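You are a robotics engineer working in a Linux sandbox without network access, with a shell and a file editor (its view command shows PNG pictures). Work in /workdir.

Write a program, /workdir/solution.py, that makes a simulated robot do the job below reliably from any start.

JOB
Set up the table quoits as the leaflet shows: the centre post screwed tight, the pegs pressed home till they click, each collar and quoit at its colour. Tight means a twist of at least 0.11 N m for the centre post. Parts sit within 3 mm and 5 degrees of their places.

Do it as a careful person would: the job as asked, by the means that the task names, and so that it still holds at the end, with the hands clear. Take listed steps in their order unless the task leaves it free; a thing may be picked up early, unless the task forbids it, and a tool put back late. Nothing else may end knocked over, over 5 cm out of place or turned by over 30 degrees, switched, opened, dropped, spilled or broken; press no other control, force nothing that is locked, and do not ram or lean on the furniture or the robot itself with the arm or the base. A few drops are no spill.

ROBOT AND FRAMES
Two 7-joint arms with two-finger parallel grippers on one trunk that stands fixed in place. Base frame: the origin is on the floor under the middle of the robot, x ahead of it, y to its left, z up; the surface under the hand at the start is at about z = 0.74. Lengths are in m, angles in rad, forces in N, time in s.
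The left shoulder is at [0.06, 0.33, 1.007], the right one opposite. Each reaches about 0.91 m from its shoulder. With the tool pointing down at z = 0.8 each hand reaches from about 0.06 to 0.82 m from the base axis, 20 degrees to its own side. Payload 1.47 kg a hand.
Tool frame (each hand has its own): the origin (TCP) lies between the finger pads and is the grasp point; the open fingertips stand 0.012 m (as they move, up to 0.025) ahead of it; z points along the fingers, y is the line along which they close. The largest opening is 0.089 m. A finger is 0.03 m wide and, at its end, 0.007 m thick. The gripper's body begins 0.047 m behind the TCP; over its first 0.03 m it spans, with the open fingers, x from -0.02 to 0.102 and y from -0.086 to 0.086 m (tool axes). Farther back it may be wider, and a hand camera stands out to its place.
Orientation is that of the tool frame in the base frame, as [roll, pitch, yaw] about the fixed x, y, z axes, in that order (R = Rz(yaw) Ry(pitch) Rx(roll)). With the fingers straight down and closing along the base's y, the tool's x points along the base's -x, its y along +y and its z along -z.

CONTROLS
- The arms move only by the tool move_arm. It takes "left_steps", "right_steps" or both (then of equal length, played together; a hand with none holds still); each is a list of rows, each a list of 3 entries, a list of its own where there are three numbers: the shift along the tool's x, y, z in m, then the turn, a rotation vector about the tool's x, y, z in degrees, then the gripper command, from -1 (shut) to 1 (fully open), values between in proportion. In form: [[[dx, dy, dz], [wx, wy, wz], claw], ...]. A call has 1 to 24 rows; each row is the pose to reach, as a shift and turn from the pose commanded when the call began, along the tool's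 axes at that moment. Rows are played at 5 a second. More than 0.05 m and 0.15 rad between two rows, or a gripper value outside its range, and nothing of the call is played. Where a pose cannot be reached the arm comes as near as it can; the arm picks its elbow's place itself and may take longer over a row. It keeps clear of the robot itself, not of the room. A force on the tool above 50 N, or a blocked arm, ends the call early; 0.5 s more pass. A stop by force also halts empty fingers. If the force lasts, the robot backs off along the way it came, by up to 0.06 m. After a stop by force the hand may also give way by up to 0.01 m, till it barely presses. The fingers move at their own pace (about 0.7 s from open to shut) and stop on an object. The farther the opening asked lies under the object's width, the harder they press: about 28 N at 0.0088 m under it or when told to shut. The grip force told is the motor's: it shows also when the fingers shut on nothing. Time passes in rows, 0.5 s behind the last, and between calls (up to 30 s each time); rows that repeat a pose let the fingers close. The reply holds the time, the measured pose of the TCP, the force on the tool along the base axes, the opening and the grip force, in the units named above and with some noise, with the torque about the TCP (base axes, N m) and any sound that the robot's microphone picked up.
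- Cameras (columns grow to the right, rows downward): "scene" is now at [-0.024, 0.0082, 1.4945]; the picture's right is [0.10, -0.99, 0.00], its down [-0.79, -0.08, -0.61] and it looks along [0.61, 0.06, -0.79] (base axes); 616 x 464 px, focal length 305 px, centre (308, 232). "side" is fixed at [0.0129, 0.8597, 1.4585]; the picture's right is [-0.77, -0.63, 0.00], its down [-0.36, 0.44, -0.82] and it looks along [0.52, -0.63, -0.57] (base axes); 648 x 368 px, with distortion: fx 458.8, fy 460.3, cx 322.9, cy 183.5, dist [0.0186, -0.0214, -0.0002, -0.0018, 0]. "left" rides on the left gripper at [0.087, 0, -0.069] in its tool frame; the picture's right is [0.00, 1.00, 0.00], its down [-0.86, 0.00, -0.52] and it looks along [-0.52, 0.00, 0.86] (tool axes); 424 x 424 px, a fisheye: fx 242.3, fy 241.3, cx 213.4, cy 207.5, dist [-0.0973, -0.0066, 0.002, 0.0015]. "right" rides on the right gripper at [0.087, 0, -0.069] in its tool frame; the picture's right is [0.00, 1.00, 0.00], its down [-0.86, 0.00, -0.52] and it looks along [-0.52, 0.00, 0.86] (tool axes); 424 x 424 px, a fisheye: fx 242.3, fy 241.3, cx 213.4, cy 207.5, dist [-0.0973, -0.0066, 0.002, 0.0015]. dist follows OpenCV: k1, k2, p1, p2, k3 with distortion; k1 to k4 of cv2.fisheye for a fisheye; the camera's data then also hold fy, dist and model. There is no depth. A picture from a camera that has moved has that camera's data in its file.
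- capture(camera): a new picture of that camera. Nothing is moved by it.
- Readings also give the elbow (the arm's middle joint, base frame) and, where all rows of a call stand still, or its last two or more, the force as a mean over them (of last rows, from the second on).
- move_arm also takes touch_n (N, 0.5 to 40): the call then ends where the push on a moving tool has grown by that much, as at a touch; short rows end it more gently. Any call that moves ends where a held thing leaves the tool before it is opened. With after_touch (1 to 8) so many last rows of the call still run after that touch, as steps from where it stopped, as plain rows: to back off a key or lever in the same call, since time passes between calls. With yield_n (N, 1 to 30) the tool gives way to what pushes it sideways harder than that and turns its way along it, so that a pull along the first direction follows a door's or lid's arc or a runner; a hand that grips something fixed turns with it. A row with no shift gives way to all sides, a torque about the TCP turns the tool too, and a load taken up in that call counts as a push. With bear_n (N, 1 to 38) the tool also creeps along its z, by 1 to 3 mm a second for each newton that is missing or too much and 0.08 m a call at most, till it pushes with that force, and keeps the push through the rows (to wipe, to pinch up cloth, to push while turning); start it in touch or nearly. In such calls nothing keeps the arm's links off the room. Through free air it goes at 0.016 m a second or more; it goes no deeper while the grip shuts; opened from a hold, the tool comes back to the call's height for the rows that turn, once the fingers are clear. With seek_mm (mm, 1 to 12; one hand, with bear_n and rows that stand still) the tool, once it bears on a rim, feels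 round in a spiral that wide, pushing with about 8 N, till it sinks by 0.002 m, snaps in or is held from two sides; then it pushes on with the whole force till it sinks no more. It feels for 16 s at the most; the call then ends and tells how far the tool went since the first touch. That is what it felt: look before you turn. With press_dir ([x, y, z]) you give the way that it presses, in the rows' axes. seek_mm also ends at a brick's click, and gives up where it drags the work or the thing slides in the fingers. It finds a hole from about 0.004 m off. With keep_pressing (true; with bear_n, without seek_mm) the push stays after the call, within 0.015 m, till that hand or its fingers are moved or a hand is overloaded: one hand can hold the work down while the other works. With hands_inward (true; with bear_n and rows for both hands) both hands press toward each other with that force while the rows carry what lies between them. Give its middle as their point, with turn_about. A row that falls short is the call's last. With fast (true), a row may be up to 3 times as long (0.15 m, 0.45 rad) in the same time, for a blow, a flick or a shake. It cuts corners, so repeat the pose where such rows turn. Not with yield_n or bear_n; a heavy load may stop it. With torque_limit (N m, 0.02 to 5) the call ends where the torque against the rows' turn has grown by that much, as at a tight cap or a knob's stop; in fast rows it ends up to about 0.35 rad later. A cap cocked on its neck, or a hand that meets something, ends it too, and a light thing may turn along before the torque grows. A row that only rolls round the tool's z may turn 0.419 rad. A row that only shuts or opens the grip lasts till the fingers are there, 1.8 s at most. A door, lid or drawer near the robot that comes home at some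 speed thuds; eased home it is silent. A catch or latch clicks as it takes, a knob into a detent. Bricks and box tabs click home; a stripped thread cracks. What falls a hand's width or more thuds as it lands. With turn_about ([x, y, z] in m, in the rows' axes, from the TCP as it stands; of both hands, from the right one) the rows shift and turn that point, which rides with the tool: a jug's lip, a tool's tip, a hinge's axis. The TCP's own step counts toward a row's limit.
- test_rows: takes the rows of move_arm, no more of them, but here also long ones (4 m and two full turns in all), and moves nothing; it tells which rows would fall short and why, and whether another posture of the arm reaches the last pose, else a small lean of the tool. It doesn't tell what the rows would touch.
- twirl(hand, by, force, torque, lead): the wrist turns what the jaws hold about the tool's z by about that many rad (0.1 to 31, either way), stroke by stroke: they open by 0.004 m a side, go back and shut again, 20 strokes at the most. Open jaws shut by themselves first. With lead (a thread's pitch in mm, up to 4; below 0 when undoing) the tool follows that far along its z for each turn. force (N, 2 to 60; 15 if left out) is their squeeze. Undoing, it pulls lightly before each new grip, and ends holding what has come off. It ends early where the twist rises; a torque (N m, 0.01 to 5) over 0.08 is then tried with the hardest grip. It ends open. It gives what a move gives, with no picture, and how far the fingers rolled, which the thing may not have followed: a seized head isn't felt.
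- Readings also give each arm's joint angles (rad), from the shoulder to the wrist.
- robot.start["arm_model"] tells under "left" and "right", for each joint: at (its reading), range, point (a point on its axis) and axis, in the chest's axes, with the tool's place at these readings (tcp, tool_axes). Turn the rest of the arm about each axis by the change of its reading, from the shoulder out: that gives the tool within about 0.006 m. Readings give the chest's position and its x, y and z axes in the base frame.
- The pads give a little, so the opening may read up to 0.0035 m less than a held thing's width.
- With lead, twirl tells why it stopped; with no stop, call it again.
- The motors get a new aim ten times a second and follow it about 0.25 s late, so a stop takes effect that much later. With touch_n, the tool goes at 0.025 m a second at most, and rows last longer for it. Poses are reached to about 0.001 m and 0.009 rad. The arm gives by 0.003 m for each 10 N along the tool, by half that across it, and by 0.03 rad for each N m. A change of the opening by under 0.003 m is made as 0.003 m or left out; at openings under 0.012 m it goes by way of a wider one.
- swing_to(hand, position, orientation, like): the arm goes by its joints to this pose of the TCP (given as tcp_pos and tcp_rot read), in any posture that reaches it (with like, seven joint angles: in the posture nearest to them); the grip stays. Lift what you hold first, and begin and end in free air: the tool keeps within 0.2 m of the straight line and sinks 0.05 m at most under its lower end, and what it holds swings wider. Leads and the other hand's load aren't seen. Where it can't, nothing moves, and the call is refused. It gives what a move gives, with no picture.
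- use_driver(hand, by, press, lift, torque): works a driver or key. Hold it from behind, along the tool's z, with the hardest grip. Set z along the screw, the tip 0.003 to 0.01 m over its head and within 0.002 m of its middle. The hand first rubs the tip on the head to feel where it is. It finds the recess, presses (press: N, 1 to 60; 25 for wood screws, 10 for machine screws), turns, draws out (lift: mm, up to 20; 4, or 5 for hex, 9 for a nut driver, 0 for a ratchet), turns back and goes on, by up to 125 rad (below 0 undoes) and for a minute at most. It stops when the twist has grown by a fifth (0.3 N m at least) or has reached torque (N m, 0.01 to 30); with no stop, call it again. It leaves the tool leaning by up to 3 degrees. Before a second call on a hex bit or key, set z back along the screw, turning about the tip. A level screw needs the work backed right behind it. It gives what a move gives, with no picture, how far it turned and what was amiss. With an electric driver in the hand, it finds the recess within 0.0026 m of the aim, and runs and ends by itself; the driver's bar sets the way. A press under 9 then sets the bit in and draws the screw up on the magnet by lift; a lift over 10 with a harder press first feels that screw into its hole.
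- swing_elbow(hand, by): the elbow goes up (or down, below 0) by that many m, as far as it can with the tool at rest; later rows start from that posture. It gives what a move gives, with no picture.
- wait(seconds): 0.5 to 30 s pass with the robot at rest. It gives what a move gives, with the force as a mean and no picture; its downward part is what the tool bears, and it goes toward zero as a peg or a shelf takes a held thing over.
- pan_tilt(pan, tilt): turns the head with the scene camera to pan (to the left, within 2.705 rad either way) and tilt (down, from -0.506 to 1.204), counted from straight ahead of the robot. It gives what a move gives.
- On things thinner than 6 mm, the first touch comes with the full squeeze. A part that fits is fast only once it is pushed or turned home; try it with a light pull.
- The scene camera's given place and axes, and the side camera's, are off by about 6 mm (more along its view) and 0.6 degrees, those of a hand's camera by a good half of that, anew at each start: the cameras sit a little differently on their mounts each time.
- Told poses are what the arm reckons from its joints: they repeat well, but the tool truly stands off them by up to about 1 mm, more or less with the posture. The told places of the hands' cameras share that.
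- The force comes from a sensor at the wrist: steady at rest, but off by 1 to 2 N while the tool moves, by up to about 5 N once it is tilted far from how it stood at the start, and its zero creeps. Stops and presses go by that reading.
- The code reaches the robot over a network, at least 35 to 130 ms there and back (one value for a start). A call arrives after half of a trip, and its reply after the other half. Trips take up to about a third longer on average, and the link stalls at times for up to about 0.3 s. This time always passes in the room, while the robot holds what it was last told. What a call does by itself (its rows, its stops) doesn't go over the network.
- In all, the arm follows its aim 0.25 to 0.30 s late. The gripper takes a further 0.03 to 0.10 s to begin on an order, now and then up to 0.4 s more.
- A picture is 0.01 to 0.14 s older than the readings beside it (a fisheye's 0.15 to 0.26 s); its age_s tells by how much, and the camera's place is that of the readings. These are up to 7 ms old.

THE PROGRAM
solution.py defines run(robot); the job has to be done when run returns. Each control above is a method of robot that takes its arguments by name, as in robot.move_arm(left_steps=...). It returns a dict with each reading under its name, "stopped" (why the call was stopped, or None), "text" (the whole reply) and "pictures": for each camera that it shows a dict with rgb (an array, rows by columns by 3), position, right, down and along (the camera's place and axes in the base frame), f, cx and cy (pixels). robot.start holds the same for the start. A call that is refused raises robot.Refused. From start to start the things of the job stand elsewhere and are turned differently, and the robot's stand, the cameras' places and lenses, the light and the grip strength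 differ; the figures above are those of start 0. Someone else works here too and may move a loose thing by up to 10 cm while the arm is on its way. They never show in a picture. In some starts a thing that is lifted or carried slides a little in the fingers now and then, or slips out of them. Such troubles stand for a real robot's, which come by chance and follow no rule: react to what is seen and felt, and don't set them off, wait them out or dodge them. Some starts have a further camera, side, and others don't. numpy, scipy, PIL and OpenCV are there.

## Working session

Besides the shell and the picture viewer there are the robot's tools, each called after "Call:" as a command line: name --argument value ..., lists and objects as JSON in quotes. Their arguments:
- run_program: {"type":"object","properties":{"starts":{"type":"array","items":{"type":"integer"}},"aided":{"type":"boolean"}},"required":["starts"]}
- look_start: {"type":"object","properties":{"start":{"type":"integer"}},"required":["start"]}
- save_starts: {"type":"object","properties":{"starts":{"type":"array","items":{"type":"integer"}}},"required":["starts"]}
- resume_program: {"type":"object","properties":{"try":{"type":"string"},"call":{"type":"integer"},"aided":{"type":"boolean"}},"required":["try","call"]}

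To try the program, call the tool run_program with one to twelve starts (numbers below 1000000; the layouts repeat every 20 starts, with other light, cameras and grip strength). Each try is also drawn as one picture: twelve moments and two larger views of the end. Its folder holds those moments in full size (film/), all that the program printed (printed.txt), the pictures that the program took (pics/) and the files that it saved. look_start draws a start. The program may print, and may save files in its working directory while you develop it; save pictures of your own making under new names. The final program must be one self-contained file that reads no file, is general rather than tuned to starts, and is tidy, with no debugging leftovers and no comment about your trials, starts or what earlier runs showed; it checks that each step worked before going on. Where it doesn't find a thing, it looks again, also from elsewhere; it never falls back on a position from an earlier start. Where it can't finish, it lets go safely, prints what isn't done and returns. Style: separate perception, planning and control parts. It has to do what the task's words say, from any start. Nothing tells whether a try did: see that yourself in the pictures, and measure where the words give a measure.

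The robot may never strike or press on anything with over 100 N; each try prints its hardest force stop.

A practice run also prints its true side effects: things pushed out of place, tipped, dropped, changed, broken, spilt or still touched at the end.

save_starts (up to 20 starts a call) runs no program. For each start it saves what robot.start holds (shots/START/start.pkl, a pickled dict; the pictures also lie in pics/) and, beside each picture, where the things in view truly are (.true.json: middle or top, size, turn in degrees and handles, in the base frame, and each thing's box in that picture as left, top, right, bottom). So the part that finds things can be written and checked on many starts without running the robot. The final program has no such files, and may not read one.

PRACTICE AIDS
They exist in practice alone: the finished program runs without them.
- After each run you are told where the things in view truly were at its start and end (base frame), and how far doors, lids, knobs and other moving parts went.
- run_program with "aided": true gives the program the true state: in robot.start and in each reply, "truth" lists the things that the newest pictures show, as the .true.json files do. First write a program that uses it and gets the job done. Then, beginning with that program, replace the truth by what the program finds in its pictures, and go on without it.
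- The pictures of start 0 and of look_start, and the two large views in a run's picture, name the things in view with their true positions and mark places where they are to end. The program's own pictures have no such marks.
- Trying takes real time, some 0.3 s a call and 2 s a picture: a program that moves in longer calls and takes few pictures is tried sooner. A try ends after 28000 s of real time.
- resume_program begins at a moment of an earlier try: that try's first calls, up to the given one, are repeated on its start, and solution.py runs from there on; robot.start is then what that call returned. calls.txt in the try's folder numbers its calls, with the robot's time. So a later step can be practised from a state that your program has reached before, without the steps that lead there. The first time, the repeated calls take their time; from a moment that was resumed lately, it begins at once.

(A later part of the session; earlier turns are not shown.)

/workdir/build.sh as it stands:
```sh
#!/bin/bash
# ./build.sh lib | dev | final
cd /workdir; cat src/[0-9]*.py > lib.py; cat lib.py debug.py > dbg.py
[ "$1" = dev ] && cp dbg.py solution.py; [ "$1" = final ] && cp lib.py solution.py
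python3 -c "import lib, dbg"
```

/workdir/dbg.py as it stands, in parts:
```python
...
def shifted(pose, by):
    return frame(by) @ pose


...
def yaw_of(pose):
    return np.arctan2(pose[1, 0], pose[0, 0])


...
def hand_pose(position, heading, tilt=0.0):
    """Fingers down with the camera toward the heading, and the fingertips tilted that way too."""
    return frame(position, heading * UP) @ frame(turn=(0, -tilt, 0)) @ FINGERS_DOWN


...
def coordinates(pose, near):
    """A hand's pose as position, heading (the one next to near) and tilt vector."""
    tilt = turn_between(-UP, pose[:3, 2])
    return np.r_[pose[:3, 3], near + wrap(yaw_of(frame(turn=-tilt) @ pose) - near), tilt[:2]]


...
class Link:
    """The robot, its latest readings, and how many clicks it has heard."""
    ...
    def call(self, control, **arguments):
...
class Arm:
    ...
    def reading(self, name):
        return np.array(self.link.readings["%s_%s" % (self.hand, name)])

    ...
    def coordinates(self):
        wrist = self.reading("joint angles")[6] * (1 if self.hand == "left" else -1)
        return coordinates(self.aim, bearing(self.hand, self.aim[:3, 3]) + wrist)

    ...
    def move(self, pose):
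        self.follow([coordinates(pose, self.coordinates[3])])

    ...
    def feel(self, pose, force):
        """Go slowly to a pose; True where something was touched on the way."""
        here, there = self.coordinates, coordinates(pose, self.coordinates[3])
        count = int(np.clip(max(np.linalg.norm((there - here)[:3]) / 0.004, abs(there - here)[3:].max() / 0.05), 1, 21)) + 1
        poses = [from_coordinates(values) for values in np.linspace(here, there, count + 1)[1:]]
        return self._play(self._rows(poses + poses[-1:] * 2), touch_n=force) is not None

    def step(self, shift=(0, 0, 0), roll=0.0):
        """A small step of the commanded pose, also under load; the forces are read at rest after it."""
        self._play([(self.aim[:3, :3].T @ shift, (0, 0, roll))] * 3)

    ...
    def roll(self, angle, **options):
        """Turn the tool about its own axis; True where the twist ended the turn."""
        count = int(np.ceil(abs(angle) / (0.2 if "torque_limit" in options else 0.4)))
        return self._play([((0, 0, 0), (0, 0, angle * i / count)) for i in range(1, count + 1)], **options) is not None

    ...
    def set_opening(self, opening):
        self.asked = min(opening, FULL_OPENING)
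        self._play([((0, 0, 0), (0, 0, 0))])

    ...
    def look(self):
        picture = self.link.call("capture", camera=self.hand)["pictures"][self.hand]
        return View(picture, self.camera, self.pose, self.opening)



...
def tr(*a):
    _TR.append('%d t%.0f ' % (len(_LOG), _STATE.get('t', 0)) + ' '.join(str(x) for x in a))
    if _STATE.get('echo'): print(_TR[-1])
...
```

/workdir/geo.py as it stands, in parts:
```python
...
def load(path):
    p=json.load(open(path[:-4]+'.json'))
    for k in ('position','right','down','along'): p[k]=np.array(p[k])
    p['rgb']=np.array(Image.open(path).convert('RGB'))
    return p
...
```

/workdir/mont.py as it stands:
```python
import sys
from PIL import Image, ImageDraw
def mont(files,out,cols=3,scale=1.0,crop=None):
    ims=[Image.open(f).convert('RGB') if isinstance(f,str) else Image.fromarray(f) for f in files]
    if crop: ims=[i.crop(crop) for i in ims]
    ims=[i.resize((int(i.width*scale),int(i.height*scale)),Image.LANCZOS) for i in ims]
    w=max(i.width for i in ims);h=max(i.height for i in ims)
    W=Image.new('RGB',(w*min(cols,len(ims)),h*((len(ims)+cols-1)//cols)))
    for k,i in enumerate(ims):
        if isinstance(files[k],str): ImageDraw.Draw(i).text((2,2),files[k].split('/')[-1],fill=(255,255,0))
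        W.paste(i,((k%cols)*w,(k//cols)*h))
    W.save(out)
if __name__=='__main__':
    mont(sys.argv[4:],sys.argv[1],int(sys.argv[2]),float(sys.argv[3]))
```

View /workdir/runs/014_start23/film.png

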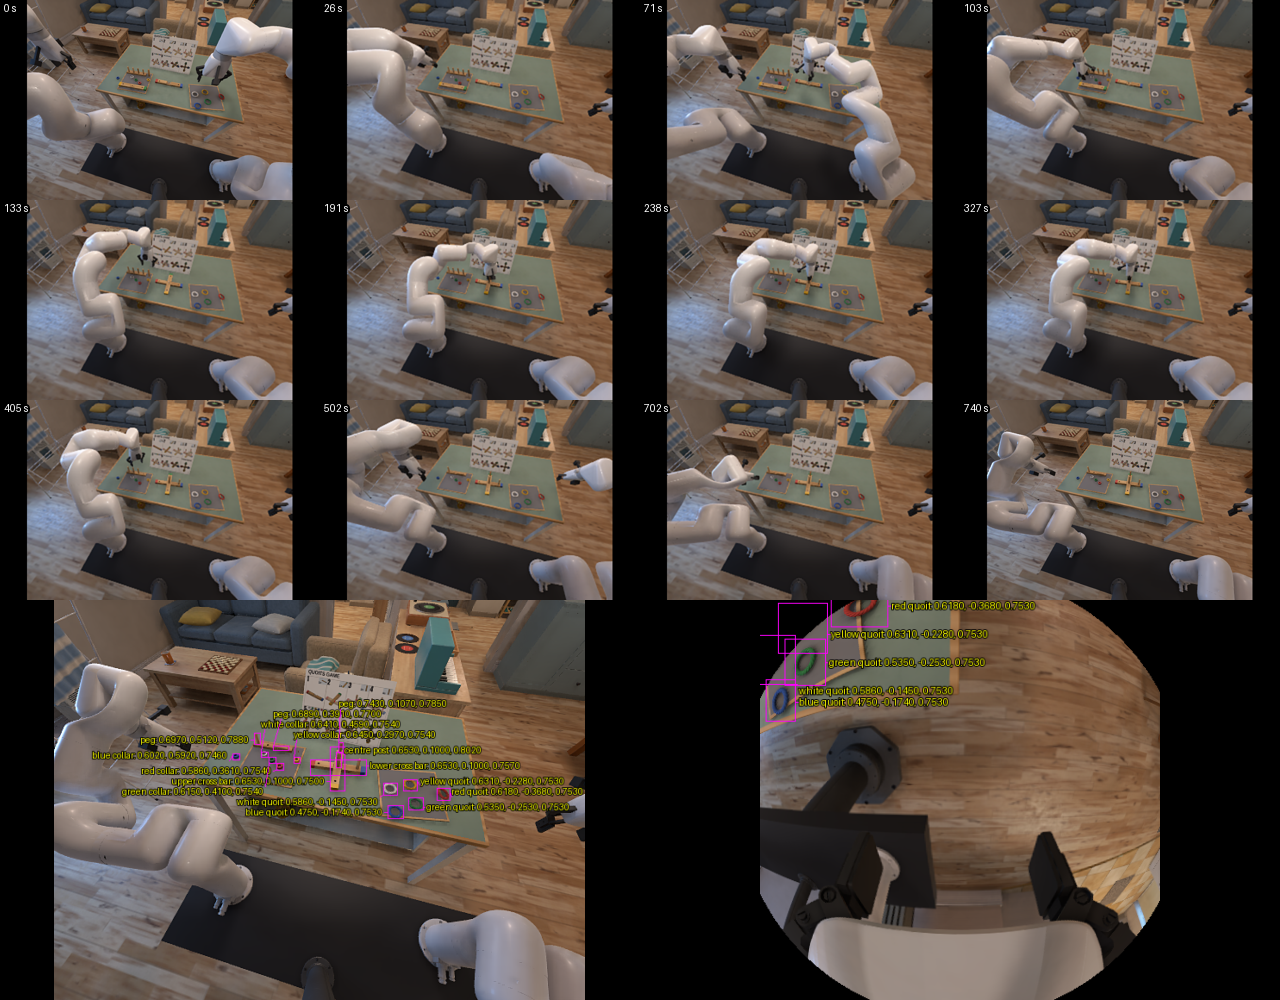

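```bash
cd /workdir && python3 -c "
import pickle, numpy as np
np.set_printoptions(precision=2, suppress=True, linewidth=200)
s,L=pickle.load(open('runs/014_start23/log.pkl','rb'))
for j in s['arm_model']['left']['joints']: print(j)
print({k:v for k,v in s['arm_model']['left'].items() if k!='joints'})
for i,(n,k,r) in enumerate(L[:332]):
    if n=='move_arm' and 'left_steps' in k and len(k['left_steps'])>5 and (i<80 or i>230):
        print(i+1, np.array(r['left_tcp_pos']), np.array(r['left_tcp_rot']), np.array(r['left_joint angles']), np.array(r['left_elbow']))
print(L[327][2]['text'][:700])
"

```

```text
Traceback (most recent call last):
  File "<string>", line 5, in <module>
    for j in s['arm_model']['left']['joints']: print(j)
             ~~~~~~~~~~~~~~~~~~~~~~^^^^^^^^^^
KeyError: 'joints'
```

```bash
cd /workdir && python3 -c "
import pickle, numpy as np
np.set_printoptions(precision=2, suppress=True, linewidth=200)
s,L=pickle.load(open('runs/014_start23/log.pkl','rb'))
print(s['arm_model']['left'])
for i,(n,k,r) in enumerate(L[:332]):
    if n=='move_arm' and 'left_steps' in k and len(k['left_steps'])>7 and (i<80 or i>230):
        print(i+1, np.array(r['left_tcp_pos']), np.array(r['left_tcp_rot']), np.array(r['left_joint angles']), np.array(r['left_elbow']))
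print(L[327][2]['text'][:900])
"

```

```text
{'at': [-0.55833, -0.26686, -0.27262, 1.91148, -0.07051, 1.48842, 2.32548], 'range': [[-3.05433, 3.05433], [-2.02458, 2.05949], [-3.05433, 3.05433], [-0.05236, 3.15905], [-3.05433, 3.05433], [-1.65806, 3.10669], [-3.05433, 3.05433]], 'point': [[0.06, 0.33, 0.0], [0.06, 0.33, 0.0], [-0.0055, 0.2891, 0.2826], [0.0283, 0.3269, 0.296], [0.2626, 0.5839, 0.3446], [0.2626, 0.5839, 0.3446], [0.3147, 0.6392, 0.2476]], 'axis': [[0.0, 0.0, -1.0], [-0.5297, 0.8482, 0.0], [0.2237, 0.1397, -0.9646], [-0.7305, 0.6792, -0.071], [-0.6829, -0.7258, 0.0829], [-0.7284, 0.6852, -0.0007], [-0.0001, 0.001, 1.0]], 'slides': [False, False, False, False, False, False, False], 'tcp': [0.3147, 0.639, 0.0978], 'tool_axes': [[-1.0, 0.0003, -0.0001], [0.0003, 1.0, -0.001], [0.0001, -0.001, -1.0]]}
1 [0.36 0.54 1.01] [-3.14  0.    0.3 ] [-0.04 -0.45 -0.48  2.29 -0.21  1.26 -0.11] [-0.03  0.35  1.29]
10 [0.56 0.57 0.94] [-3.14 -0.55 -0.01] [ 0.23  0.1  -0.72  2.21  0.74  0.46 -1.08] [0.14 0.35 1.29]
12 [0.45 0.5  0.93] [ 3.14 -0.8   0.  ] [ 0.34 -0.51 -0.71  2.8   0.97 -0.02 -1.41] [-0.03  0.4   1.28]
14 [0.58 0.37 0.94] [-3.14 -0.54  0.  ] [-0.2  -0.05  0.13  2.43  0.17  0.23 -0.22] [0.1  0.33 1.3 ]
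16 [0.45 0.25 0.93] [-3.14 -0.8  -0.  ] [-0.16 -0.51  0.58  3.01  0.31 -0.18  0.13] [-0.04  0.28  1.28]
18 [0.52 0.13 0.94] [ 3.14 -0.54  0.  ] [-0.79 -0.31  1.25  2.46  0.11  0.3   0.43] [0.04 0.24 1.29]
20 [0.67 0.14 0.89] [3.14 0.   1.23] [-2.25 -0.85  2.23  1.33  0.67  1.28  1.19] [0.24 0.17 1.18]
22 [0.62 0.12 0.86] [-3.14 -0.54 -0.36] [-2.25 -0.39  2.68  2.14  0.78  0.14 -0.6 ] [0.18 0.22 1.26]
24 [0.69 0.09 0.88] [ 3.14  0.   -0.37] [-2.42 -0.89  2.51  1.1   0.5   1.29 -0.23] [0.27 0.18 1.16]
26 [0.64 0.06 0.89] [-3.14  0.   -1.97] [-2.35 -0.7   2.63  1.36  0.35  1.17 -1.73] [0.24 0.19 1.2 ]
28 [0.6  0.08 0.92] [-3.14 -0.   -2.77] [-2.3  -0.51  2.62  1.55  0.27  1.15 -2.5 ] [0.2  0.21 1.24]
30 [0.36 0.53 1.  ] [ 3.14 -0.   -0.  ] [-2.68  0.64  2.29  2.3  -0.48  1.33 -0.15] [-0.05  0.43  1.26]
43 [0.53 0.45 0.88] [ 3.14 -0.   -1.54] [-1.47  0.55  1.35  2.08 -0.63  1.03 -1.34] [0.13 0.49 1.25]
49 [0.53 0.45 0.77] [-3.14  0.   -1.54] [-1.25  0.68  1.04  2.14 -0.85  0.81 -1.21] [0.17 0.51 1.22]
52 [0.61 0.1  0.84] [-3.14  0.   -0.  ] [-0.21  0.72  0.79  1.61 -0.56  1.06  0.73] [0.28 0.34 1.2 ]
60 [0.61 0.1  0.77] [-3.14  0.    0.01] [-0.17  0.84  0.71  1.63 -0.66  0.92  0.79] [0.31 0.34 1.17]
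64 [0.7  0.31 0.89] [-3.14  0.    0.01] [-0.44  0.8   0.73  1.31 -0.53  1.23  0.32] [0.29 0.4  1.18]
70 [0.7  0.31 0.82] [-3.14  0.   -0.  ] [-0.43  0.87  0.68  1.38 -0.57  1.09  0.34] [0.3  0.4  1.16]
73 [0.65 0.1  0.9 ] [ 3.14  0.   -0.35] [-0.16  0.8   0.82  1.31 -0.58  1.27  0.33] [0.3  0.33 1.19]
77 [0.65 0.1  0.83] [-3.14  0.   -0.35] [-0.15  0.86  0.77  1.4  -0.62  1.13  0.36] [0.31 0.33 1.17]
233 [0.7  0.36 0.88] [-3.14 -0.    0.87] [-0.4   0.73  0.51  1.33 -0.37  1.18  1.02] [0.28 0.39 1.2 ]
239 [0.7  0.36 0.81] [-3.14 -0.    0.87] [-0.4   0.82  0.5   1.4  -0.42  1.03  1.05] [0.3  0.4  1.17]
242 [0.66 0.01 0.92] [-3.14  0.   -0.44] [ 0.16  0.96  0.73  0.9  -0.59  1.45  0.28] [0.31 0.25 1.14]
246 [0.66 0.01 0.81] [-3.14  0.   -0.45] [ 0.1   1.05  0.72  1.08 -0.66  1.23  0.33] [0.33 0.27 1.12]
259 [0.7  0.41 0.88] [-3.14 -0.14  0.87] [-0.47  0.66  0.5   1.46 -0.47  1.03  1.03] [0.26 0.41 1.21]
265 [0.7  0.41 0.81] [-3.14 -0.14  0.87] [-0.44  0.75  0.45  1.52 -0.52  0.89  1.08] [0.28 0.41 1.19]
268 [0.74 0.11 0.92] [-3.14 -0.14 -0.62] [-0.03  0.99  0.75  0.89 -0.6   1.29 -0.1 ] [0.33 0.3  1.13]
272 [0.74 0.11 0.81] [-3.14 -0.14 -0.62] [-0.08  1.09  0.73  1.04 -0.68  1.09 -0.04] [0.34 0.32 1.11]
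289 [0.7  0.46 0.88] [-3.14 -0.    0.87] [-0.52  0.77  0.48  1.25 -0.36  1.2   0.85] [0.28 0.43 1.18]
295 [0.7  0.46 0.81] [-3.14 -0.    0.87] [-0.53  0.85  0.48  1.33 -0.41  1.06  0.88] [0.29 0.44 1.17]
298 [0.67 0.39 0.92] [ 3.14 -0.    0.61] [-0.55  0.61  0.61  1.46 -0.36  1.18  0.72] [0.25 0.41 1.22]
300 [0.36 0.53 1.  ] [-3.14  0.    0.  ] [-1.03 -0.43  0.38  2.33  0.17  1.22 -0.73] [0.04 0.25 1.29]
306 [0.56 0.57 0.94] [-3.14 -0.54 -0.  ] [-0.89  0.08  0.41  2.23  0.56  0.41 -0.96] [0.12 0.37 1.29]
308 [0.45 0.5  0.93] [ 3.14 -0.81  0.  ] [-0.84 -0.39  0.39  2.71  1.56  0.44 -1.79] [0.03 0.27 1.3 ]
310 [0.58 0.37 0.94] [-3.14 -0.54 -0.01] [-1.09 -0.09  1.03  2.41  0.4   0.25 -0.4 ] [0.1  0.31 1.3 ]
312 [0.45 0.25 0.93] [ 3.13 -0.81  0.  ] [ 0.15 -0.35  0.48  2.85  1.33 -0.31 -0.76] [0.   0.31 1.3 ]
314 [0.52 0.13 0.94] [-3.14 -0.54 -0.  ] [ 0.23  0.26  0.47  1.9   2.41 -0.69 -1.98] [0.17 0.28 1.28]
316 [0.36 0.53 1.  ] [-3.14  0.    0.  ] [-1.68  0.87  1.81  1.9   2.3  -1.54 -2.85] [0.09 0.55 1.21]
328 [0.43 0.68 0.94] [ 3.14 -0.49  0.01] [-1.63  1.64  2.12  1.74  1.55 -1.64 -3.06] [0.09 0.63 1.01]
329 [0.36 0.53 1.  ] [-3.14  0.   -0.  ] [-1.65  0.99  1.88  1.92  2.22 -1.62 -2.76] [0.09 0.57 1.18]
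t: 517.5
left_tcp_pos: [0.4334, 0.6823, 0.9426]
left_tcp_rot: [3.138, -0.489, 0.005]
left_force: [-0.2, 0.9, -1.7]
left_torque: [-0.13, -0.13, -0.08]
left_gripper_width: 0.0884
left_gripper_force: 0.0
left_joint angles: [-1.628, 1.639, 2.121, 1.735, 1.55, -1.635, -3.058]
left_elbow: [0.0879, 0.626, 1.0148]
left hand out of reach, approached as far as the arm can: row 6 (row 6: joint 6, 7 at its end (1 is at the shoulder); short by 0.003 m and 0.0 rad)
right_tcp_pos: [0.3591, -0.5275, 1.0003]
right_tcp_rot: [-3.14, -0.002, -0.002]
right_force: [0.4, -0.2, 0.1]
right_torque: [0.02, 0.07, 0.0]
right_gripper_width: 0.0887
right_gripper_force: 0.0
right_joint angles: [1.047, -1.281, -0.976, 2.232, -0.958, 1.82, 0.311]
right_elbow: [-0.0389, -0.588, 1.119]
left joints allow a turn about the tool's z of: [0.0, -6.109]
chest position: [0.0001, 0.0001, 1.007]
chest axes: [[1.0, 0.0, 0.0], [0.0, 1
```

```bash
cd /workdir && cat replay.py; cat dev.py | head -60; python3 -c "
import pickle, numpy as np, glob
for f in sorted(glob.glob('runs/*/log.pkl')):
    s,L=pickle.load(open(f,'rb'))
    g=[r.get('left_gripper_force',0) for n,k,r in L if isinstance(r,dict)]; h=[r.get('right_gripper_force',0) for n,k,r in L if isinstance(r,dict)]
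    print(f, max(g), max(h), len(L))
s,L=pickle.load(open('runs/014_start23/log.pkl','rb'))
for i in (82,130,137,231):
    t=L[i][2].get('truth'); print(i, L[i][0], t and [x for x in (t['things'] if isinstance(t,dict) else t) if 'post' in x['name']])
"

```

```text
"""replay.py RUN [upto]: run the current code against a run's recorded replies."""
import sys, pickle, glob, numpy as np
from PIL import Image
import dbg
from dbg import *
class Done(BaseException): pass
def folder(n): return glob.glob('/workdir/runs/'+(n.replace('_','_start').rjust(0) if isinstance(n,str) and '_' in n else '%03d_*'%int(n)))[0]
_files={}
def picture(f,i,c,p):
    if f not in _files:
        log=pickle.load(open(f+'/log.pkl','rb'))[1]
        names=sorted((n for n in glob.glob(f+'/pics/*.png') if '/000_' not in n),key=lambda n:int(n.split('/')[-1].split('_')[0]))
        calls=[k for k,e in enumerate(log,1) if e[0]=='capture']
        if len(names)!=len(calls): print('picture count differs',len(names),len(calls))
        _files[f]=dict(zip(calls,names))
    return dict(p,rgb=np.array(Image.open(_files[f][i]).convert('RGB')))
class Fake:
    class Refused(Exception): pass
    def __init__(s,n,upto=None):
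        s.f=folder(n); s.start,s.log=pickle.load(open(s.f+'/log.pkl','rb')); s.i=0; s.upto=upto or len(s.log)
    def __getattr__(s,name):
        def f(**k):
            if s.i>=s.upto: raise Done()
            n,a,r=s.log[s.i]; s.i+=1
            if n!=name or set(a)!=set(k): print('DIVERGED at',s.i,n,list(a),name,list(k)); raise Done()
            if isinstance(r,str): raise s.Refused(r)
            return dict(r,pictures={c:picture(s.f,s.i,c,p) for c,p in r['pictures'].items()})
        return f
def replay(n,upto=None,echo=False):
    dbg._STATE['echo']=echo; dbg._LOG.clear()
    try: dbg._run(dbg._Rec(Fake(n,upto)))
    except Done: pass
    return dbg._STATE['job']
def views(n,cams=None):
    """{call: (View, truth)} of a run"""
    f=folder(n); last,log=pickle.load(open(f+'/log.pkl','rb')); cams=cams or {h:Camera() for h in HANDS}; out={}
    for i,(name,k,r) in enumerate(log,1):
        if isinstance(r,str): continue
        if 'left_tcp_pos' in r: last=r
        if name=='capture' and k['camera'] in HANDS:
            h=k['camera']; T=frame(last[h+'_tcp_pos']); T[:3,:3]=Rotation.from_euler('xyz',last[h+'_tcp_rot']).as_matrix()
            v=View(picture(f,i,h,r['pictures'][h]),cams[h],T,last[h+'_gripper_width']); v.hand=h; t=r.get('truth'); v.truth=t['things'] if isinstance(t,dict) else t; out[i]=v
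    return out
if __name__=='__main__': replay(sys.argv[1],int(sys.argv[2]) if len(sys.argv)>2 else None,True)
import pickle, json, glob, time, sys
import numpy as np, cv2
from PIL import Image
from replay import *
from mont import mont
np.set_printoptions(precision=4,suppress=True,linewidth=200)
def draw(view,items=(),scale=2,spheres=NO_SPHERES,crop=None,centre=None,marks=True):
    im=cv2.resize(np.clip(view.rgb*150,0,255).astype(np.uint8),None,fx=scale,fy=scale,interpolation=cv2.INTER_CUBIC)
    allp=[]
    for shape,pose in items:
        for g in shape.edges(apply(inverse(pose),view.pose[:3,3])):
            if not len(g[1]): continue
            X=apply(pose,g[1]); s=view.sees(X,spheres)
            for uv,k in zip(view.project(X),s):
                if marks: cv2.circle(im,tuple(int(round(v)) for v in (uv+.5)*scale-.5),1,(255,0,255) if k else (90,90,255),-1)
                allp.append(uv)
        if marks:
            e=Edges(view,shape,pose,2,spheres)
            for uv in e.targets: cv2.circle(im,tuple(int(round(v)) for v in (uv+.5)*scale-.5),1,(0,255,0),-1)
    if crop:
        c=(np.clip(np.mean(allp,0) if centre is None else view.project(np.array(centre)),crop,424-crop)*scale).astype(int); r=int(crop*scale); im=im[c[1]-r:c[1]+r,c[0]-r:c[0]+r]
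    return im
def ps(T): return '%s yaw %.1f lean %.1f'%(T[:3,3],np.degrees(yaw_of(T)),np.degrees(lean_of(T)))
def gray(a): return np.repeat(np.clip(a*255,0,255).astype(np.uint8)[...,None],3,2)
def top(a): return np.ascontiguousarray(a[::-1,::-1])
def run_views(n):
    """views of a run with calibrated cameras"""
    j=replay(n,45); V=views(n,{h:j.arms[h].camera for h in HANDS}); return j,VTraceback (most recent call last):
  File "<string>", line 4, in <module>
    s,L=pickle.load(open(f,'rb'))
    ^^^
ValueError: too many values to unpack (expected 2)
```

```bash
cd /workdir && python3 -c "
import pickle, numpy as np, glob
for f in sorted(glob.glob('runs/01*/log.pkl')):
    try: s,L=pickle.load(open(f,'rb'))
    except Exception: continue
    g=[r.get('left_gripper_force',0) for n,k,r in L if isinstance(r,dict)]; h=[r.get('right_gripper_force',0) for n,k,r in L if isinstance(r,dict)]
    print(f, max(g), max(h), len(L))
s,L=pickle.load(open('runs/014_start23/log.pkl','rb'))
for i in (82,130,137,231):
    t=L[i][2].get('truth'); print(i, L[i][0], list(L[i][2]['pictures']), t and [x for x in (t['things'] if isinstance(t,dict) else t) if 'post' in x['name']])
"; tail -3 runs/014_start23/calls.txt | cut -c1-200; ls runs

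```

```text
runs/012_start0/log.pkl 28.7 0.3 304
runs/013_start21/log.pkl 0.2 0.2 41
runs/013_start22/log.pkl 0.2 0.1 41
runs/013_start23/log.pkl 0.2 0.2 41
runs/013_start24/log.pkl 0.2 0.2 41
runs/013_start25/log.pkl 0.1 0.2 41
runs/013_start26/log.pkl 0.1 0.2 41
runs/013_start27/log.pkl 0.1 0.2 41
runs/013_start28/log.pkl 0.1 0.2 41
runs/013_start29/log.pkl 0.1 0.2 41
runs/013_start30/log.pkl 0.3 0.2 42
runs/014_start23/log.pkl 29.0 0.3 444
82 capture ['left'] [{'name': 'centre post', 'centre': [0.655, 0.101, 0.806], 'size': [0.018, 0.018, 0.084], 'yaw': -108.0, 'tilt': 0, 'foot_top_z': [0.764, 0.848]}]
130 move_arm [] [{'name': 'centre post', 'centre': [0.656, 0.101, 0.802], 'size': [0.018, 0.018, 0.084], 'yaw': 15.0, 'tilt': 0, 'foot_top_z': [0.76, 0.844]}]
137 move_arm [] [{'name': 'centre post', 'centre': [0.656, 0.101, 0.802], 'size': [0.018, 0.018, 0.084], 'yaw': -101.0, 'tilt': 0, 'foot_top_z': [0.76, 0.844]}]
231 capture ['left'] [{'name': 'centre post', 'centre': [0.656, 0.098, 0.802], 'size': [0.018, 0.018, 0.084], 'yaw': -113.0, 'tilt': 0, 'foot_top_z': [0.76, 0.844]}]
442 734.0 s capture
443 738.4 s move_arm
444 740.4 s move_arm
002_start1
003_start0
004_start0
005_start0
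006_start0
007_start0
008_start0
009_start0
010_start0
011_start0
012_start0
013_start21
013_start22
013_start23
013_start24
013_start25
013_start26
013_start27
013_start28
013_start29
013_start30
014_start23
```

```bash
cd /workdir && python3 -c "
import pickle, numpy as np
s,L=pickle.load(open('runs/014_start23/log.pkl','rb'))
for i in range(84,231):
    n,k,r=L[i]
    if n!='move_arm': continue
    t=r.get('truth'); t=t['things'] if isinstance(t,dict) else t
    p=[x for x in t if 'post' in x['name']][0]; b=[x for x in t if 'upper' in x['name']]; l=[x for x in t if 'lower' in x['name']]
    if i>134 or 'torque_limit' in k: print(i+1, 'hand %.1f'%np.degrees(r['left_tcp_rot'][2]), 'post',p['yaw'], p['centre'][2],'bar',b and b[0]['yaw'], 'Fz',r['left_force'][2],'Tz',r['left_torque'][2],'w',r['left_gripper_width'])
"

```

```text
89 hand -152.7 post -11.0 0.805 bar 0.0 Fz 6.9 Tz 0.02 w 0.018
99 hand -152.7 post 85.0 0.804 bar 0.0 Fz 7.2 Tz 0.02 w 0.018
109 hand -152.6 post -178.0 0.804 bar 0.0 Fz 8.6 Tz 0.02 w 0.0177
118 hand -152.6 post -82.0 0.803 bar 0.0 Fz 7.8 Tz 0.01 w 0.018
128 hand -152.7 post 15.0 0.802 bar 0.0 Fz 7.1 Tz 0.01 w 0.018
136 hand 110.8 post 15.0 0.802 bar 0.0 Fz 8.0 Tz -0.01 w 0.018
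137 hand 110.8 post 15.0 0.802 bar 0.0 Fz 9.6 Tz 0.0 w 0.018
138 hand -5.1 post -101.0 0.802 bar 4.0 Fz -0.5 Tz 0.04 w 0.018
139 hand -5.2 post -101.0 0.802 bar 3.0 Fz 6.0 Tz 0.02 w 0.018
140 hand -5.2 post -101.0 0.802 bar 3.0 Fz 8.8 Tz 0.0 w 0.018
141 hand -9.2 post -105.0 0.802 bar 2.0 Fz 8.3 Tz 0.11 w 0.018
146 hand -12.9 post -109.0 0.802 bar 2.0 Fz 8.0 Tz 0.15 w 0.018
151 hand -17.2 post -112.0 0.802 bar 2.0 Fz 7.8 Tz 0.15 w 0.018
156 hand -21.3 post -114.0 0.802 bar 2.0 Fz 8.0 Tz 0.09 w 0.018
161 hand -25.2 post -114.0 0.802 bar 2.0 Fz 7.8 Tz 0.13 w 0.018
166 hand -29.2 post -114.0 0.802 bar 2.0 Fz 7.4 Tz 0.11 w 0.018
171 hand -32.9 post -114.0 0.802 bar 2.0 Fz 5.4 Tz 0.19 w 0.0177
176 hand -33.2 post -114.0 0.802 bar 2.0 Fz 2.4 Tz 0.07 w 0.0177
177 hand -33.2 post -114.0 0.802 bar 2.0 Fz 2.2 Tz 0.03 w 0.0177
178 hand -33.2 post -114.0 0.802 bar 2.0 Fz 1.8 Tz 0.04 w 0.0177
179 hand -33.6 post -114.0 0.802 bar 2.0 Fz -0.6 Tz 0.0 w 0.0336
180 hand 110.6 post -114.0 0.802 bar 2.0 Fz -1.0 Tz 0.0 w 0.0336
181 hand 110.5 post -114.0 0.802 bar 2.0 Fz -0.3 Tz 0.0 w 0.0336
182 hand 110.5 post -114.0 0.802 bar 2.0 Fz -0.2 Tz 0.0 w 0.0177
183 hand 110.6 post -114.0 0.802 bar 2.0 Fz 5.0 Tz 0.07 w 0.0177
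184 hand 110.6 post -114.0 0.802 bar 2.0 Fz 8.8 Tz -0.02 w 0.0177
185 hand 106.7 post -111.0 0.802 bar 7.0 Fz -0.5 Tz -0.01 w 0.018
186 hand 106.7 post -111.0 0.802 bar 7.0 Fz 5.3 Tz 0.04 w 0.018
187 hand 106.6 post -111.0 0.802 bar 7.0 Fz 8.6 Tz 0.0 w 0.018
188 hand 103.0 post -112.0 0.802 bar 5.0 Fz 7.7 Tz 0.12 w 0.018
193 hand 99.0 post -112.0 0.802 bar 5.0 Fz 7.2 Tz 0.08 w 0.018
198 hand 95.1 post -112.0 0.802 bar 5.0 Fz 7.4 Tz 0.15 w 0.0177
203 hand 91.1 post -113.0 0.802 bar 5.0 Fz 5.8 Tz 0.16 w 0.018
208 hand 86.6 post -113.0 0.802 bar 5.0 Fz 3.7 Tz 0.13 w 0.018
213 hand 82.9 post -113.0 0.802 bar 5.0 Fz 5.5 Tz 0.13 w 0.018
218 hand 79.1 post -113.0 0.802 bar 5.0 Fz 5.5 Tz 0.12 w 0.018
223 hand 75.2 post -113.0 0.802 bar 5.0 Fz 5.9 Tz 0.13 w 0.0177
228 hand 74.9 post -113.0 0.802 bar 5.0 Fz 3.2 Tz -0.01 w 0.0177
229 hand 74.8 post -113.0 0.802 bar 5.0 Fz 1.4 Tz 0.05 w 0.0177
230 hand 74.7 post -113.0 0.802 bar 5.0 Fz -0.4 Tz 0.0 w 0.0336
231 hand 74.7 post -113.0 0.802 bar 5.0 Fz -0.6 Tz 0.0 w 0.0336
```

```bash
cd /workdir && ./build.sh lib && cat > probe_t.py <<'EOF'

def truth(link):
    t = link.readings.get('truth'); t = t['things'] if isinstance(t, dict) else t
    g = lambda n: next((x for x in t if n in x['name']), {}).get('yaw')
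    return g('post'), g('upper')
def show(tag, L, R):
    tr(tag, 'hand %.1f' % np.degrees(yaw_of(L.pose)), truth(L.link), 'L', L.force, L.reading('torque'), 'R', R.force, R.reading('torque'), L.opening)
def _run(robot):
    link = Link(robot); L, R = Arm(link, 'left'), Arm(link, 'right')
    L.asked = 0.034
    L.roll(L.coordinates[3] - 1.93); L.move(hand_pose((0.6555, 0.101, 0.829), 1.93))
    R.asked = 0.06
    g = hand_pose((0.656, -0.017, 0.772), -np.pi / 2, -0.3)
    R.move(shifted(g, (0, -0.1, 0.15))); R.move(shifted(g, (0, -0.02, 0.05))); R.feel(g, 4); R.set_opening(0.0)
    L.look()
    L.set_opening(0.0)
    show('start', L, R)
    L.roll(1.5); show('rolled', L, R)
    for i in range(24):
        L.step(roll=0.035); show('step', L, R)
        if i % 4 == 3:
            link.call('wait', seconds=2); show('wait', L, R)
    for i in range(14):
        L.step(roll=-0.035); show('back', L, R)
EOF
cat dbg.py probe_t.py > solution.py
```

```text
(no output)
```

Call:
resume_program --try "runs/014_start23" --call 131 --aided true

```text
start 23: the program ran to its end; ended at 325 s after 53 calls; force stops 0; side effects: quoit bar is still touched; quoit post is still touched; picture: runs/015_start23/film.png
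truly, at the start (base frame, m): lower cross bar middle [0.655, 0.1, 0.757], turned -90.0 degrees; upper cross bar middle [0.531, 0.407, 0.758], turned -88.0 degrees; red collar middle [0.586, 0.36, 0.754], turned 30.0 degrees; red quoit middle [0.618, -0.368, 0.753], turned -52.0 degrees; blue collar middle [0.602, 0.592, 0.746], turned -9.0 degrees; blue quoit middle [0.475, -0.174, 0.753], turned -74.0 degrees; yellow collar middle [0.645, 0.297, 0.754], turned -61.0 degrees; yellow quoit middle [0.631, -0.228, 0.753], turned 54.0 degrees; green collar middle [0.616, 0.409, 0.754], turned -88.0 degrees; green quoit middle [0.535, -0.253, 0.753], turned -81.0 degrees; white collar middle [0.641, 0.459, 0.754], turned -121.0 degrees; white quoit middle [0.586, -0.145, 0.753], turned 8.0 degrees; centre post middle [0.704, 0.307, 0.79], turned -88.0 degrees; peg middle [0.697, 0.512, 0.788], turned -88.0 degrees; peg middle [0.699, 0.462, 0.788], turned -88.0 degrees; peg middle [0.701, 0.412, 0.788], turned -88.0 degrees
truly, at the end (base frame, m): lower cross bar middle [0.656, 0.101, 0.757], turned -90.0 degrees; upper cross bar middle [0.656, 0.102, 0.75], turned 0.0 degrees; red collar middle [0.586, 0.361, 0.754], turned 30.0 degrees; red quoit middle [0.618, -0.368, 0.753], turned -52.0 degrees; blue collar middle [0.602, 0.592, 0.746], turned -9.0 degrees; blue quoit middle [0.475, -0.174, 0.753], turned -74.0 degrees; yellow collar middle [0.645, 0.297, 0.754], turned -61.0 degrees; yellow quoit middle [0.631, -0.228, 0.753], turned 54.0 degrees; green collar middle [0.615, 0.41, 0.754], turned -88.0 degrees; green quoit middle [0.535, -0.253, 0.753], turned -81.0 degrees; white collar middle [0.641, 0.459, 0.754], turned -121.0 degrees; white quoit middle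 [0.586, -0.145, 0.753], turned 8.0 degrees; centre post middle [0.656, 0.101, 0.802], turned -77.0 degrees; peg middle [0.697, 0.512, 0.788], turned -88.0 degrees; peg middle [0.699, 0.462, 0.788], turned -88.0 degrees; peg middle [0.7, 0.412, 0.788], turned -88.0 degrees
calls 53 t 325.4 cpu 1
```

```bash
cd /workdir && grep -v '   \. ' runs/015_start23/trace.txt | cut -c1-170
```

```text
8 t263 start hand 110.4 (15.0, 0.0) L [ 0.2  0.3 -0.2] [ 0.05 -0.04  0.02] R [ 0.2 -0.1  3.2] [-0.11  0.09  0.02] 0.018
9 t264 rolled hand 24.6 (-70.0, 0.0) L [ 0.6 -0.2 -0.3] [ 0.03  0.05 -0.02] R [-0.8 -0.7  4.1] [0.01 0.1  0.06] 0.018
10 t266 step hand 22.8 (-72.0, 0.0) L [ 0.3 -0.2 -0.2] [0.02 0.   0.  ] R [-0.4  0.   3.3] [-0.01  0.07  0.05] 0.018
11 t267 step hand 20.8 (-74.0, 0.0) L [ 0.6 -0.3  0. ] [0.04 0.03 0.  ] R [-0.2 -0.1  3.3] [-0.01  0.09  0.07] 0.018
12 t268 step hand 18.8 (-76.0, 0.0) L [ 0.4  0.1 -0.2] [-0.01  0.    0.01] R [-0.3 -0.3  3.3] [0.06 0.06 0.07] 0.018
13 t269 step hand 16.8 (-78.0, 0.0) L [ 0.7 -0.3 -0.4] [0.03 0.06 0.  ] R [-0.1 -0.4  3.3] [0.12 0.06 0.16] 0.018
14 t272 wait hand 16.8 (-78.0, 0.0) L [ 0.4 -0.3 -0.3] [0.04 0.04 0.01] R [-0.5 -0.4  3.3] [0.08 0.06 0.06] 0.018
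15 t273 step hand 14.6 (-80.0, 0.0) L [ 0.4 -0.4 -0.3] [0.04 0.01 0.01] R [-0.5 -0.2  3.7] [-0.03  0.1   0.  ] 0.018
16 t274 step hand 12.6 (-82.0, 0.0) L [ 0.2 -0.2 -0.5] [0.02 0.01 0.  ] R [-0.5 -0.3  3.5] [ 0.06  0.1  -0.02] 0.018
17 t275 step hand 10.6 (-84.0, 0.0) L [ 0.5 -0.4 -0.7] [0.05 0.01 0.01] R [-0.5 -0.4  3.5] [0.05 0.09 0.05] 0.018
18 t277 step hand 8.6 (-86.0, 0.0) L [ 0.3 -0.2 -0.3] [ 0.01 -0.01  0.01] R [-0.6 -0.2  3.5] [0.03 0.09 0.05] 0.018
19 t279 wait hand 8.6 (-86.0, 0.0) L [ 0.5 -0.4 -0.2] [0.05 0.01 0.02] R [-0.5 -0.3  3.4] [0.03 0.1  0.06] 0.018
20 t280 step hand 6.8 (-88.0, 0.0) L [ 0.4 -0.2 -0.6] [0.01 0.02 0.01] R [-0.2 -0.2  3.5] [0.04 0.12 0.08] 0.018
21 t282 step hand 4.6 (-90.0, 0.0) L [ 0.4 -0.1 -0.4] [-0.01  0.01  0.02] R [-0.3 -0.4  3.4] [0.05 0.12 0.07] 0.018
22 t283 step hand 2.5 (-93.0, 0.0) L [ 0.4 -0.3 -0.3] [0.01 0.02 0.02] R [-0.4 -0.2  3.7] [0.02 0.11 0.06] 0.018
23 t284 step hand 0.5 (-91.0, 0.0) L [ 0.6 -0.7 -0.4] [ 0.01 -0.11  0.01] R [-1.4 -0.1  3.7] [-0.08  0.18  0.05] 0.018
24 t286 wait hand 0.5 (-91.0, 0.0) L [ 0.4 -0.7 -0.3] [-0.04 -0.09  0.01] R [-0.6 -0.4  2.7] [0.2  0.21 0.15] 0.018
25 t288 step hand -1.3 (-93.0, 0.0) L [ 1.4 -0.8 -0.4] [-0.1  -0.04  0.02] R [-1.4 -0.6  2.9] [ 0.24 -0.01  0.24] 0.018
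26 t289 step hand -3.4 (-95.0, 0.0) L [ 0.9 -0.3 -0.5] [-0.05 -0.07  0.01] R [-0.5 -0.8  1.5] [0.19 0.3  0.19] 0.018
27 t290 step hand -5.6 (-97.0, 0.0) L [ 0.3  0.  -0.4] [ 0.12  0.03 -0.03] R [ 0.7 -0.3  0.6] [-0.05  0.01  0.07] 0.018
28 t291 step hand -7.3 (-98.0, 0.0) L [ 0.5  0.2 -0.3] [ 0.19 -0.06  0.04] R [-0.7 -0.3  1.3] [-0.14  0.2   0.15] 0.018
29 t294 wait hand -7.3 (-98.0, 0.0) L [ 1.   0.2 -0.4] [-0.13  0.05  0.  ] R [-0.3 -0.6  0.3] [ 0.14 -0.08  0.13] 0.018
30 t295 step hand -9.3 (-100.0, 0.0) L [ 0.4 -0.3 -0.5] [ 0.1  -0.1   0.11] R [-0.3 -0.2  1. ] [-0.06  0.22 -0.02] 0.018
31 t296 step hand -11.4 (-102.0, 0.0) L [ 0.6 -0.1 -0.3] [-0.03 -0.05  0.12] R [-0.5 -0.1  0.7] [ 0.   -0.02  0.06] 0.018
32 t298 step hand -13.3 (-104.0, 0.0) L [ 0.9 -0.5 -0.5] [ 0.15 -0.08  0.12] R [-0.8  0.2  1.4] [-0.13  0.2   0.07] 0.018
33 t299 step hand -15.4 (-104.0, 0.0) L [ 0.4 -0.6 -0.5] [ 0.03 -0.03  0.15] R [-0.6  0.1  1.2] [-0.02  0.26  0.02] 0.018
34 t301 wait hand -15.6 (-104.0, 0.0) L [-0.3 -0.8 -0.5] [ 0.12 -0.07  0.05] R [ 0.1 -0.5  1.8] [-0.02  0.33  0.14] 0.018
35 t302 step hand -17.5 (-104.0, 0.0) L [ 0.3 -0.2 -0.4] [ 0.14 -0.06  0.06] R [0.4 0.1 1.1] [-0.09  0.24  0.  ] 0.018
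36 t304 step hand -19.4 (-104.0, 0.0) L [ 0.3  0.5 -0.2] [-0.14  0.11  0.06] R [-0.3 -0.2  0.3] [ 0.09 -0.2   0.05] 0.018
37 t305 step hand -21.3 (-104.0, 0.0) L [ 0.   0.4 -0.6] [-0.06  0.01  0.15] R [ 0.2 -0.2  0.5] [ 0.01  0.02 -0.14] 0.018
38 t306 step hand -23.3 (-105.0, 0.0) L [ 0.4  0.1 -0.6] [0.09 0.03 0.18] R [ 0.2 -0.1  0.5] [-0.11  0.09 -0.19] 0.0177
39 t309 wait hand -23.4 (-105.0, 0.0) L [-0.1 -0.1 -0.2] [ 0.11  0.02 -0.11] R [ 1.3 -0.4  1.1] [-0.05  0.22  0.14] 0.0177
40 t310 back hand -21.6 (-103.0, 0.0) L [-0.7 -0.4 -0.5] [ 0.09 -0.09  0.03] R [ 0.6 -0.5  1.3] [-0.11  0.24 -0.08] 0.0177
41 t311 back hand -19.6 (-101.0, 0.0) L [-0.2 -0.1 -0.4] [-0.12  0.14 -0.1 ] R [ 0.7 -0.4  0.4] [ 0.1  -0.25  0.1 ] 0.0177
42 t312 back hand -17.6 (-99.0, 0.0) L [ 0.6 -0.1 -0.4] [-0.15  0.07  0.01] R [ 0.4 -0.3  0.6] [ 0.09 -0.04  0.03] 0.0177
43 t313 back hand -15.5 (-97.0, 0.0) L [ 0.6 -0.3 -0.3] [-0.04 -0.04  0.05] R [-0.3 -0.3  1.3] [0.03 0.16 0.11] 0.0177
44 t315 back hand -13.7 (-95.0, 0.0) L [ 1.2 -0.3 -0.1] [-0.09  0.02  0.03] R [-0.8 -0.2  0.8] [ 0.05 -0.1   0.15] 0.0177
45 t316 back hand -11.5 (-93.0, 0.0) L [-0.6  0.2  0.7] [ 0.12  0.11 -0.02] R [1.9 0.6 0.4] [-0.18  0.09 -0.15] 0.0177
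46 t317 back hand -9.7 (-91.0, 0.0) L [-0.3 -0.2 -0.2] [-0.03 -0.05  0.02] R [ 0.5 -0.5  1.5] [0.11 0.27 0.07] 0.0177
47 t318 back hand -7.6 (-89.0, 0.0) L [ 1.1 -0.6 -0.2] [-0.06 -0.02  0.01] R [-0.9 -0.6  1.3] [ 0.1  -0.08  0.16] 0.0177
48 t319 back hand -5.4 (-87.0, 0.0) L [ 0.6 -0.3 -0.5] [0.03 0.11 0.  ] R [ 0.2 -0.3  0.4] [ 0.01 -0.13  0.07] 0.0177
49 t321 back hand -3.6 (-85.0, 0.0) L [-0.6  0.5  0.4] [ 0.04  0.14 -0.02] R [1.2 0.  0.2] [-0.07 -0.03 -0.05] 0.0177
50 t322 back hand -1.5 (-83.0, 0.0) L [-0.9  0.1  0.5] [ 0.06  0.02 -0.01] R [ 1.4 -0.4  0.4] [ 0.01  0.16 -0.06] 0.0177
51 t323 back hand 0.3 (-81.0, 0.0) L [-0.7  0.1  0. ] [ 0.02 -0.06  0.  ] R [ 0.9 -0.1  0.5] [ 0.    0.16 -0.05] 0.0177
52 t324 back hand 2.3 (-79.0, 0.0) L [-0.5  0.2  0.3] [ 0.05  0.15 -0.01] R [1.  0.1 0.3] [-0.08 -0.04 -0.03] 0.0177
53 t325 back hand 4.3 (-77.0, 0.0) L [-0.1 -0.1  0. ] [ 0.05  0.15 -0.01] R [0.5 0.  0.4] [-0.03 -0.1   0.01] 0.0177
```

```bash
cd /workdir && cat > probe_t.py <<'EOF'

def truth(link):
    t = link.readings.get('truth'); t = t['things'] if isinstance(t, dict) else t
    g = lambda n: next((x for x in t if n in x['name']), {}).get('yaw')
    return g('post'), g('upper')
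def samp(tag, L, R, n=14):
    a = []
    for _ in range(n):
        L.link.call('wait', seconds=0.5); a.append((L.reading('torque')[2], R.reading('torque')[2]))
    a = np.array(a)
    tr(tag, 'hand %.1f' % np.degrees(yaw_of(L.pose)), truth(L.link), 'mean', a.mean(0).round(3), 'sd', a.std(0).round(3), a[:, 0], L.opening, L.reading('gripper_force'))
def _run(robot):
    link = Link(robot); L, R = Arm(link, 'left'), Arm(link, 'right')
    L.asked = R.asked = 0.0
    samp('start', L, R, 4)
    L.roll(0.28); samp('rolled', L, R)
    for i in range(7):
        L.step(roll=0.06); samp('step', L, R)
    L.set_opening(0.034); samp('open', L, R, 6)
    for tq in (0.12, 0.16, 0.22, 0.4):
        r = link.call('twirl', hand='left', by=1.5, force=60, torque=tq, lead=1)
        tr('twirl', tq, truth(link), [l for l in r['text'].split('\n') if not l.startswith(('left_', 'right_', 'chest', 'head'))])
EOF
cat dbg.py probe_t.py > solution.py
```

```text
(no output)
```

Call:
resume_program --try "runs/015_start23" --call 140 --aided true

```text
start 23: the program ran to its end; ended at 458 s after 135 calls; force stops 1, the hardest at 50 N; side effects: quoit bar is still touched; picture: runs/016_start23/film.png
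truly, at the start (base frame, m): lower cross bar middle [0.655, 0.1, 0.757], turned -90.0 degrees; upper cross bar middle [0.531, 0.407, 0.758], turned -88.0 degrees; red collar middle [0.586, 0.36, 0.754], turned 30.0 degrees; red quoit middle [0.618, -0.368, 0.753], turned -52.0 degrees; blue collar middle [0.602, 0.592, 0.746], turned -9.0 degrees; blue quoit middle [0.475, -0.174, 0.753], turned -74.0 degrees; yellow collar middle [0.645, 0.297, 0.754], turned -61.0 degrees; yellow quoit middle [0.631, -0.228, 0.753], turned 54.0 degrees; green collar middle [0.616, 0.409, 0.754], turned -88.0 degrees; green quoit middle [0.535, -0.253, 0.753], turned -81.0 degrees; white collar middle [0.641, 0.459, 0.754], turned -121.0 degrees; white quoit middle [0.586, -0.145, 0.753], turned 8.0 degrees; centre post middle [0.704, 0.307, 0.79], turned -88.0 degrees; peg middle [0.697, 0.512, 0.788], turned -88.0 degrees; peg middle [0.699, 0.462, 0.788], turned -88.0 degrees; peg middle [0.701, 0.412, 0.788], turned -88.0 degrees
truly, at the end (base frame, m): lower cross bar middle [0.657, 0.101, 0.757], turned -90.0 degrees; upper cross bar middle [0.657, 0.102, 0.75], turned 0.0 degrees; red collar middle [0.586, 0.361, 0.754], turned 30.0 degrees; red quoit middle [0.618, -0.368, 0.753], turned -52.0 degrees; blue collar middle [0.602, 0.592, 0.746], turned -9.0 degrees; blue quoit middle [0.475, -0.174, 0.753], turned -74.0 degrees; yellow collar middle [0.645, 0.297, 0.754], turned -61.0 degrees; yellow quoit middle [0.631, -0.228, 0.753], turned 54.0 degrees; green collar middle [0.615, 0.41, 0.754], turned -88.0 degrees; green quoit middle [0.535, -0.253, 0.753], turned -81.0 degrees; white collar middle [0.641, 0.459, 0.754], turned -121.0 degrees; white quoit middle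 [0.586, -0.145, 0.753], turned 8.0 degrees; centre post middle [0.657, 0.101, 0.802], turned 173.0 degrees; peg middle [0.697, 0.512, 0.788], turned -88.0 degrees; peg middle [0.699, 0.462, 0.788], turned -88.0 degrees; peg middle [0.7, 0.412, 0.788], turned -88.0 degrees
calls 135 t 457.8 cpu 1
```

```bash
cd /workdir && sed -n '128,143p' runs/015_start23/calls.txt | cut -c1-80; grep -v '   \. ' runs/016_start23/trace.txt | cut -c1-400
```

```text
128 242.8 s move_arm
129 244.0 s move_arm
130 245.2 s move_arm
131 246.2 s move_arm
132 249.2 s move_arm
133 250.6 s move_arm
134 254.4 s move_arm
135 256.4 s move_arm
136 260.2 s move_arm
137 261.9 s move_arm
138 262.0 s capture
139 263.0 s move_arm
140 264.4 s move_arm
141 265.6 s move_arm
142 266.8 s move_arm
143 268.0 s move_arm
4 t269 start hand 24.8 (-70.0, 0.0) mean [-0.01   0.112] sd [0.007 0.011] [-0.02 -0.01 -0.01  0.  ] 0.018 28.0
19 t285 rolled hand 8.6 (-86.0, 0.0) mean [0.001 0.087] sd [0.009 0.012] [-0.02 -0.01 -0.01  0.    0.    0.    0.    0.01  0.01  0.01  0.    0.01  0.01  0.01] 0.018 27.4
34 t301 step hand 5.3 (-90.0, 0.0) mean [0.005 0.094] sd [0.006 0.009] [-0.01  0.    0.    0.    0.    0.01  0.    0.01  0.01  0.01  0.01  0.01  0.01  0.01] 0.018 27.8
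49 t317 step hand 1.9 (-93.0, 0.0) mean [0.009 0.085] sd [0.003 0.013] [0.   0.   0.01 0.01 0.01 0.01 0.01 0.01 0.01 0.01 0.01 0.01 0.01 0.01] 0.018 27.9
64 t334 step hand -2.0 (172.0, 0.0) mean [0.009 0.007] sd [0.046 0.138] [ 0.01  0.    0.04 -0.01 -0.03  0.04  0.02 -0.05 -0.05 -0.05  0.03  0.02  0.13  0.03] 0.018 28.0
79 t350 step hand -5.4 (172.0, 0.0) mean [ 0.033 -0.114] sd [0.06  0.082] [ 0.07  0.02 -0.01 -0.04  0.11  0.06  0.03 -0.05  0.11  0.08  0.13  0.02 -0.02 -0.05] 0.018 27.5
94 t366 step hand -8.7 (172.0, 0.0) mean [ 0.041 -0.029] sd [0.046 0.091] [ 0.03  0.07 -0.04  0.07  0.05  0.07  0.07 -0.05  0.04 -0.04  0.08  0.07  0.07  0.08] 0.018 28.2
109 t383 step hand -12.4 (172.0, 0.0) mean [-0.018  0.021] sd [0.049 0.104] [ 0.01 -0.03 -0.06 -0.08 -0.06 -0.06 -0.08  0.02  0.02  0.02 -0.08  0.05  0.03  0.05] 0.018 27.8
124 t399 step hand -15.4 (173.0, 0.0) mean [-0.007  0.034] sd [0.092 0.127] [-0.08  0.14  0.05  0.02 -0.12 -0.01 -0.11  0.13  0.    0.    0.13 -0.13 -0.01 -0.11] 0.0177 27.6
131 t406 open hand -15.9 (173.0, 0.0) mean [0.    0.097] sd [0.    0.019] [0. 0. 0. 0. 0. 0.] 0.0336 0.1
132 t419 twirl 0.12 (173.0, 0.0) ['t: 418.8', 'stops so far: 1, the hardest at 50 N', 'fingers rolled: 0.0', 'strokes: 2', 'stopped: the twist at the wrist rose to the torque asked for']
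133 t427 twirl 0.16 (173.0, 0.0) ['t: 426.9', 'stops so far: 1, the hardest at 50 N', 'fingers rolled: 1.501', 'strokes: 2']
134 t436 twirl 0.22 (173.0, 0.0) ['t: 436.0', 'stops so far: 1, the hardest at 50 N', 'fingers rolled: 1.501', 'strokes: 2']
135 t458 twirl 0.4 (173.0, 0.0) ['t: 457.8', 'stops so far: 1, the hardest at 50 N', 'fingers rolled: 1.501', 'strokes: 2']
```

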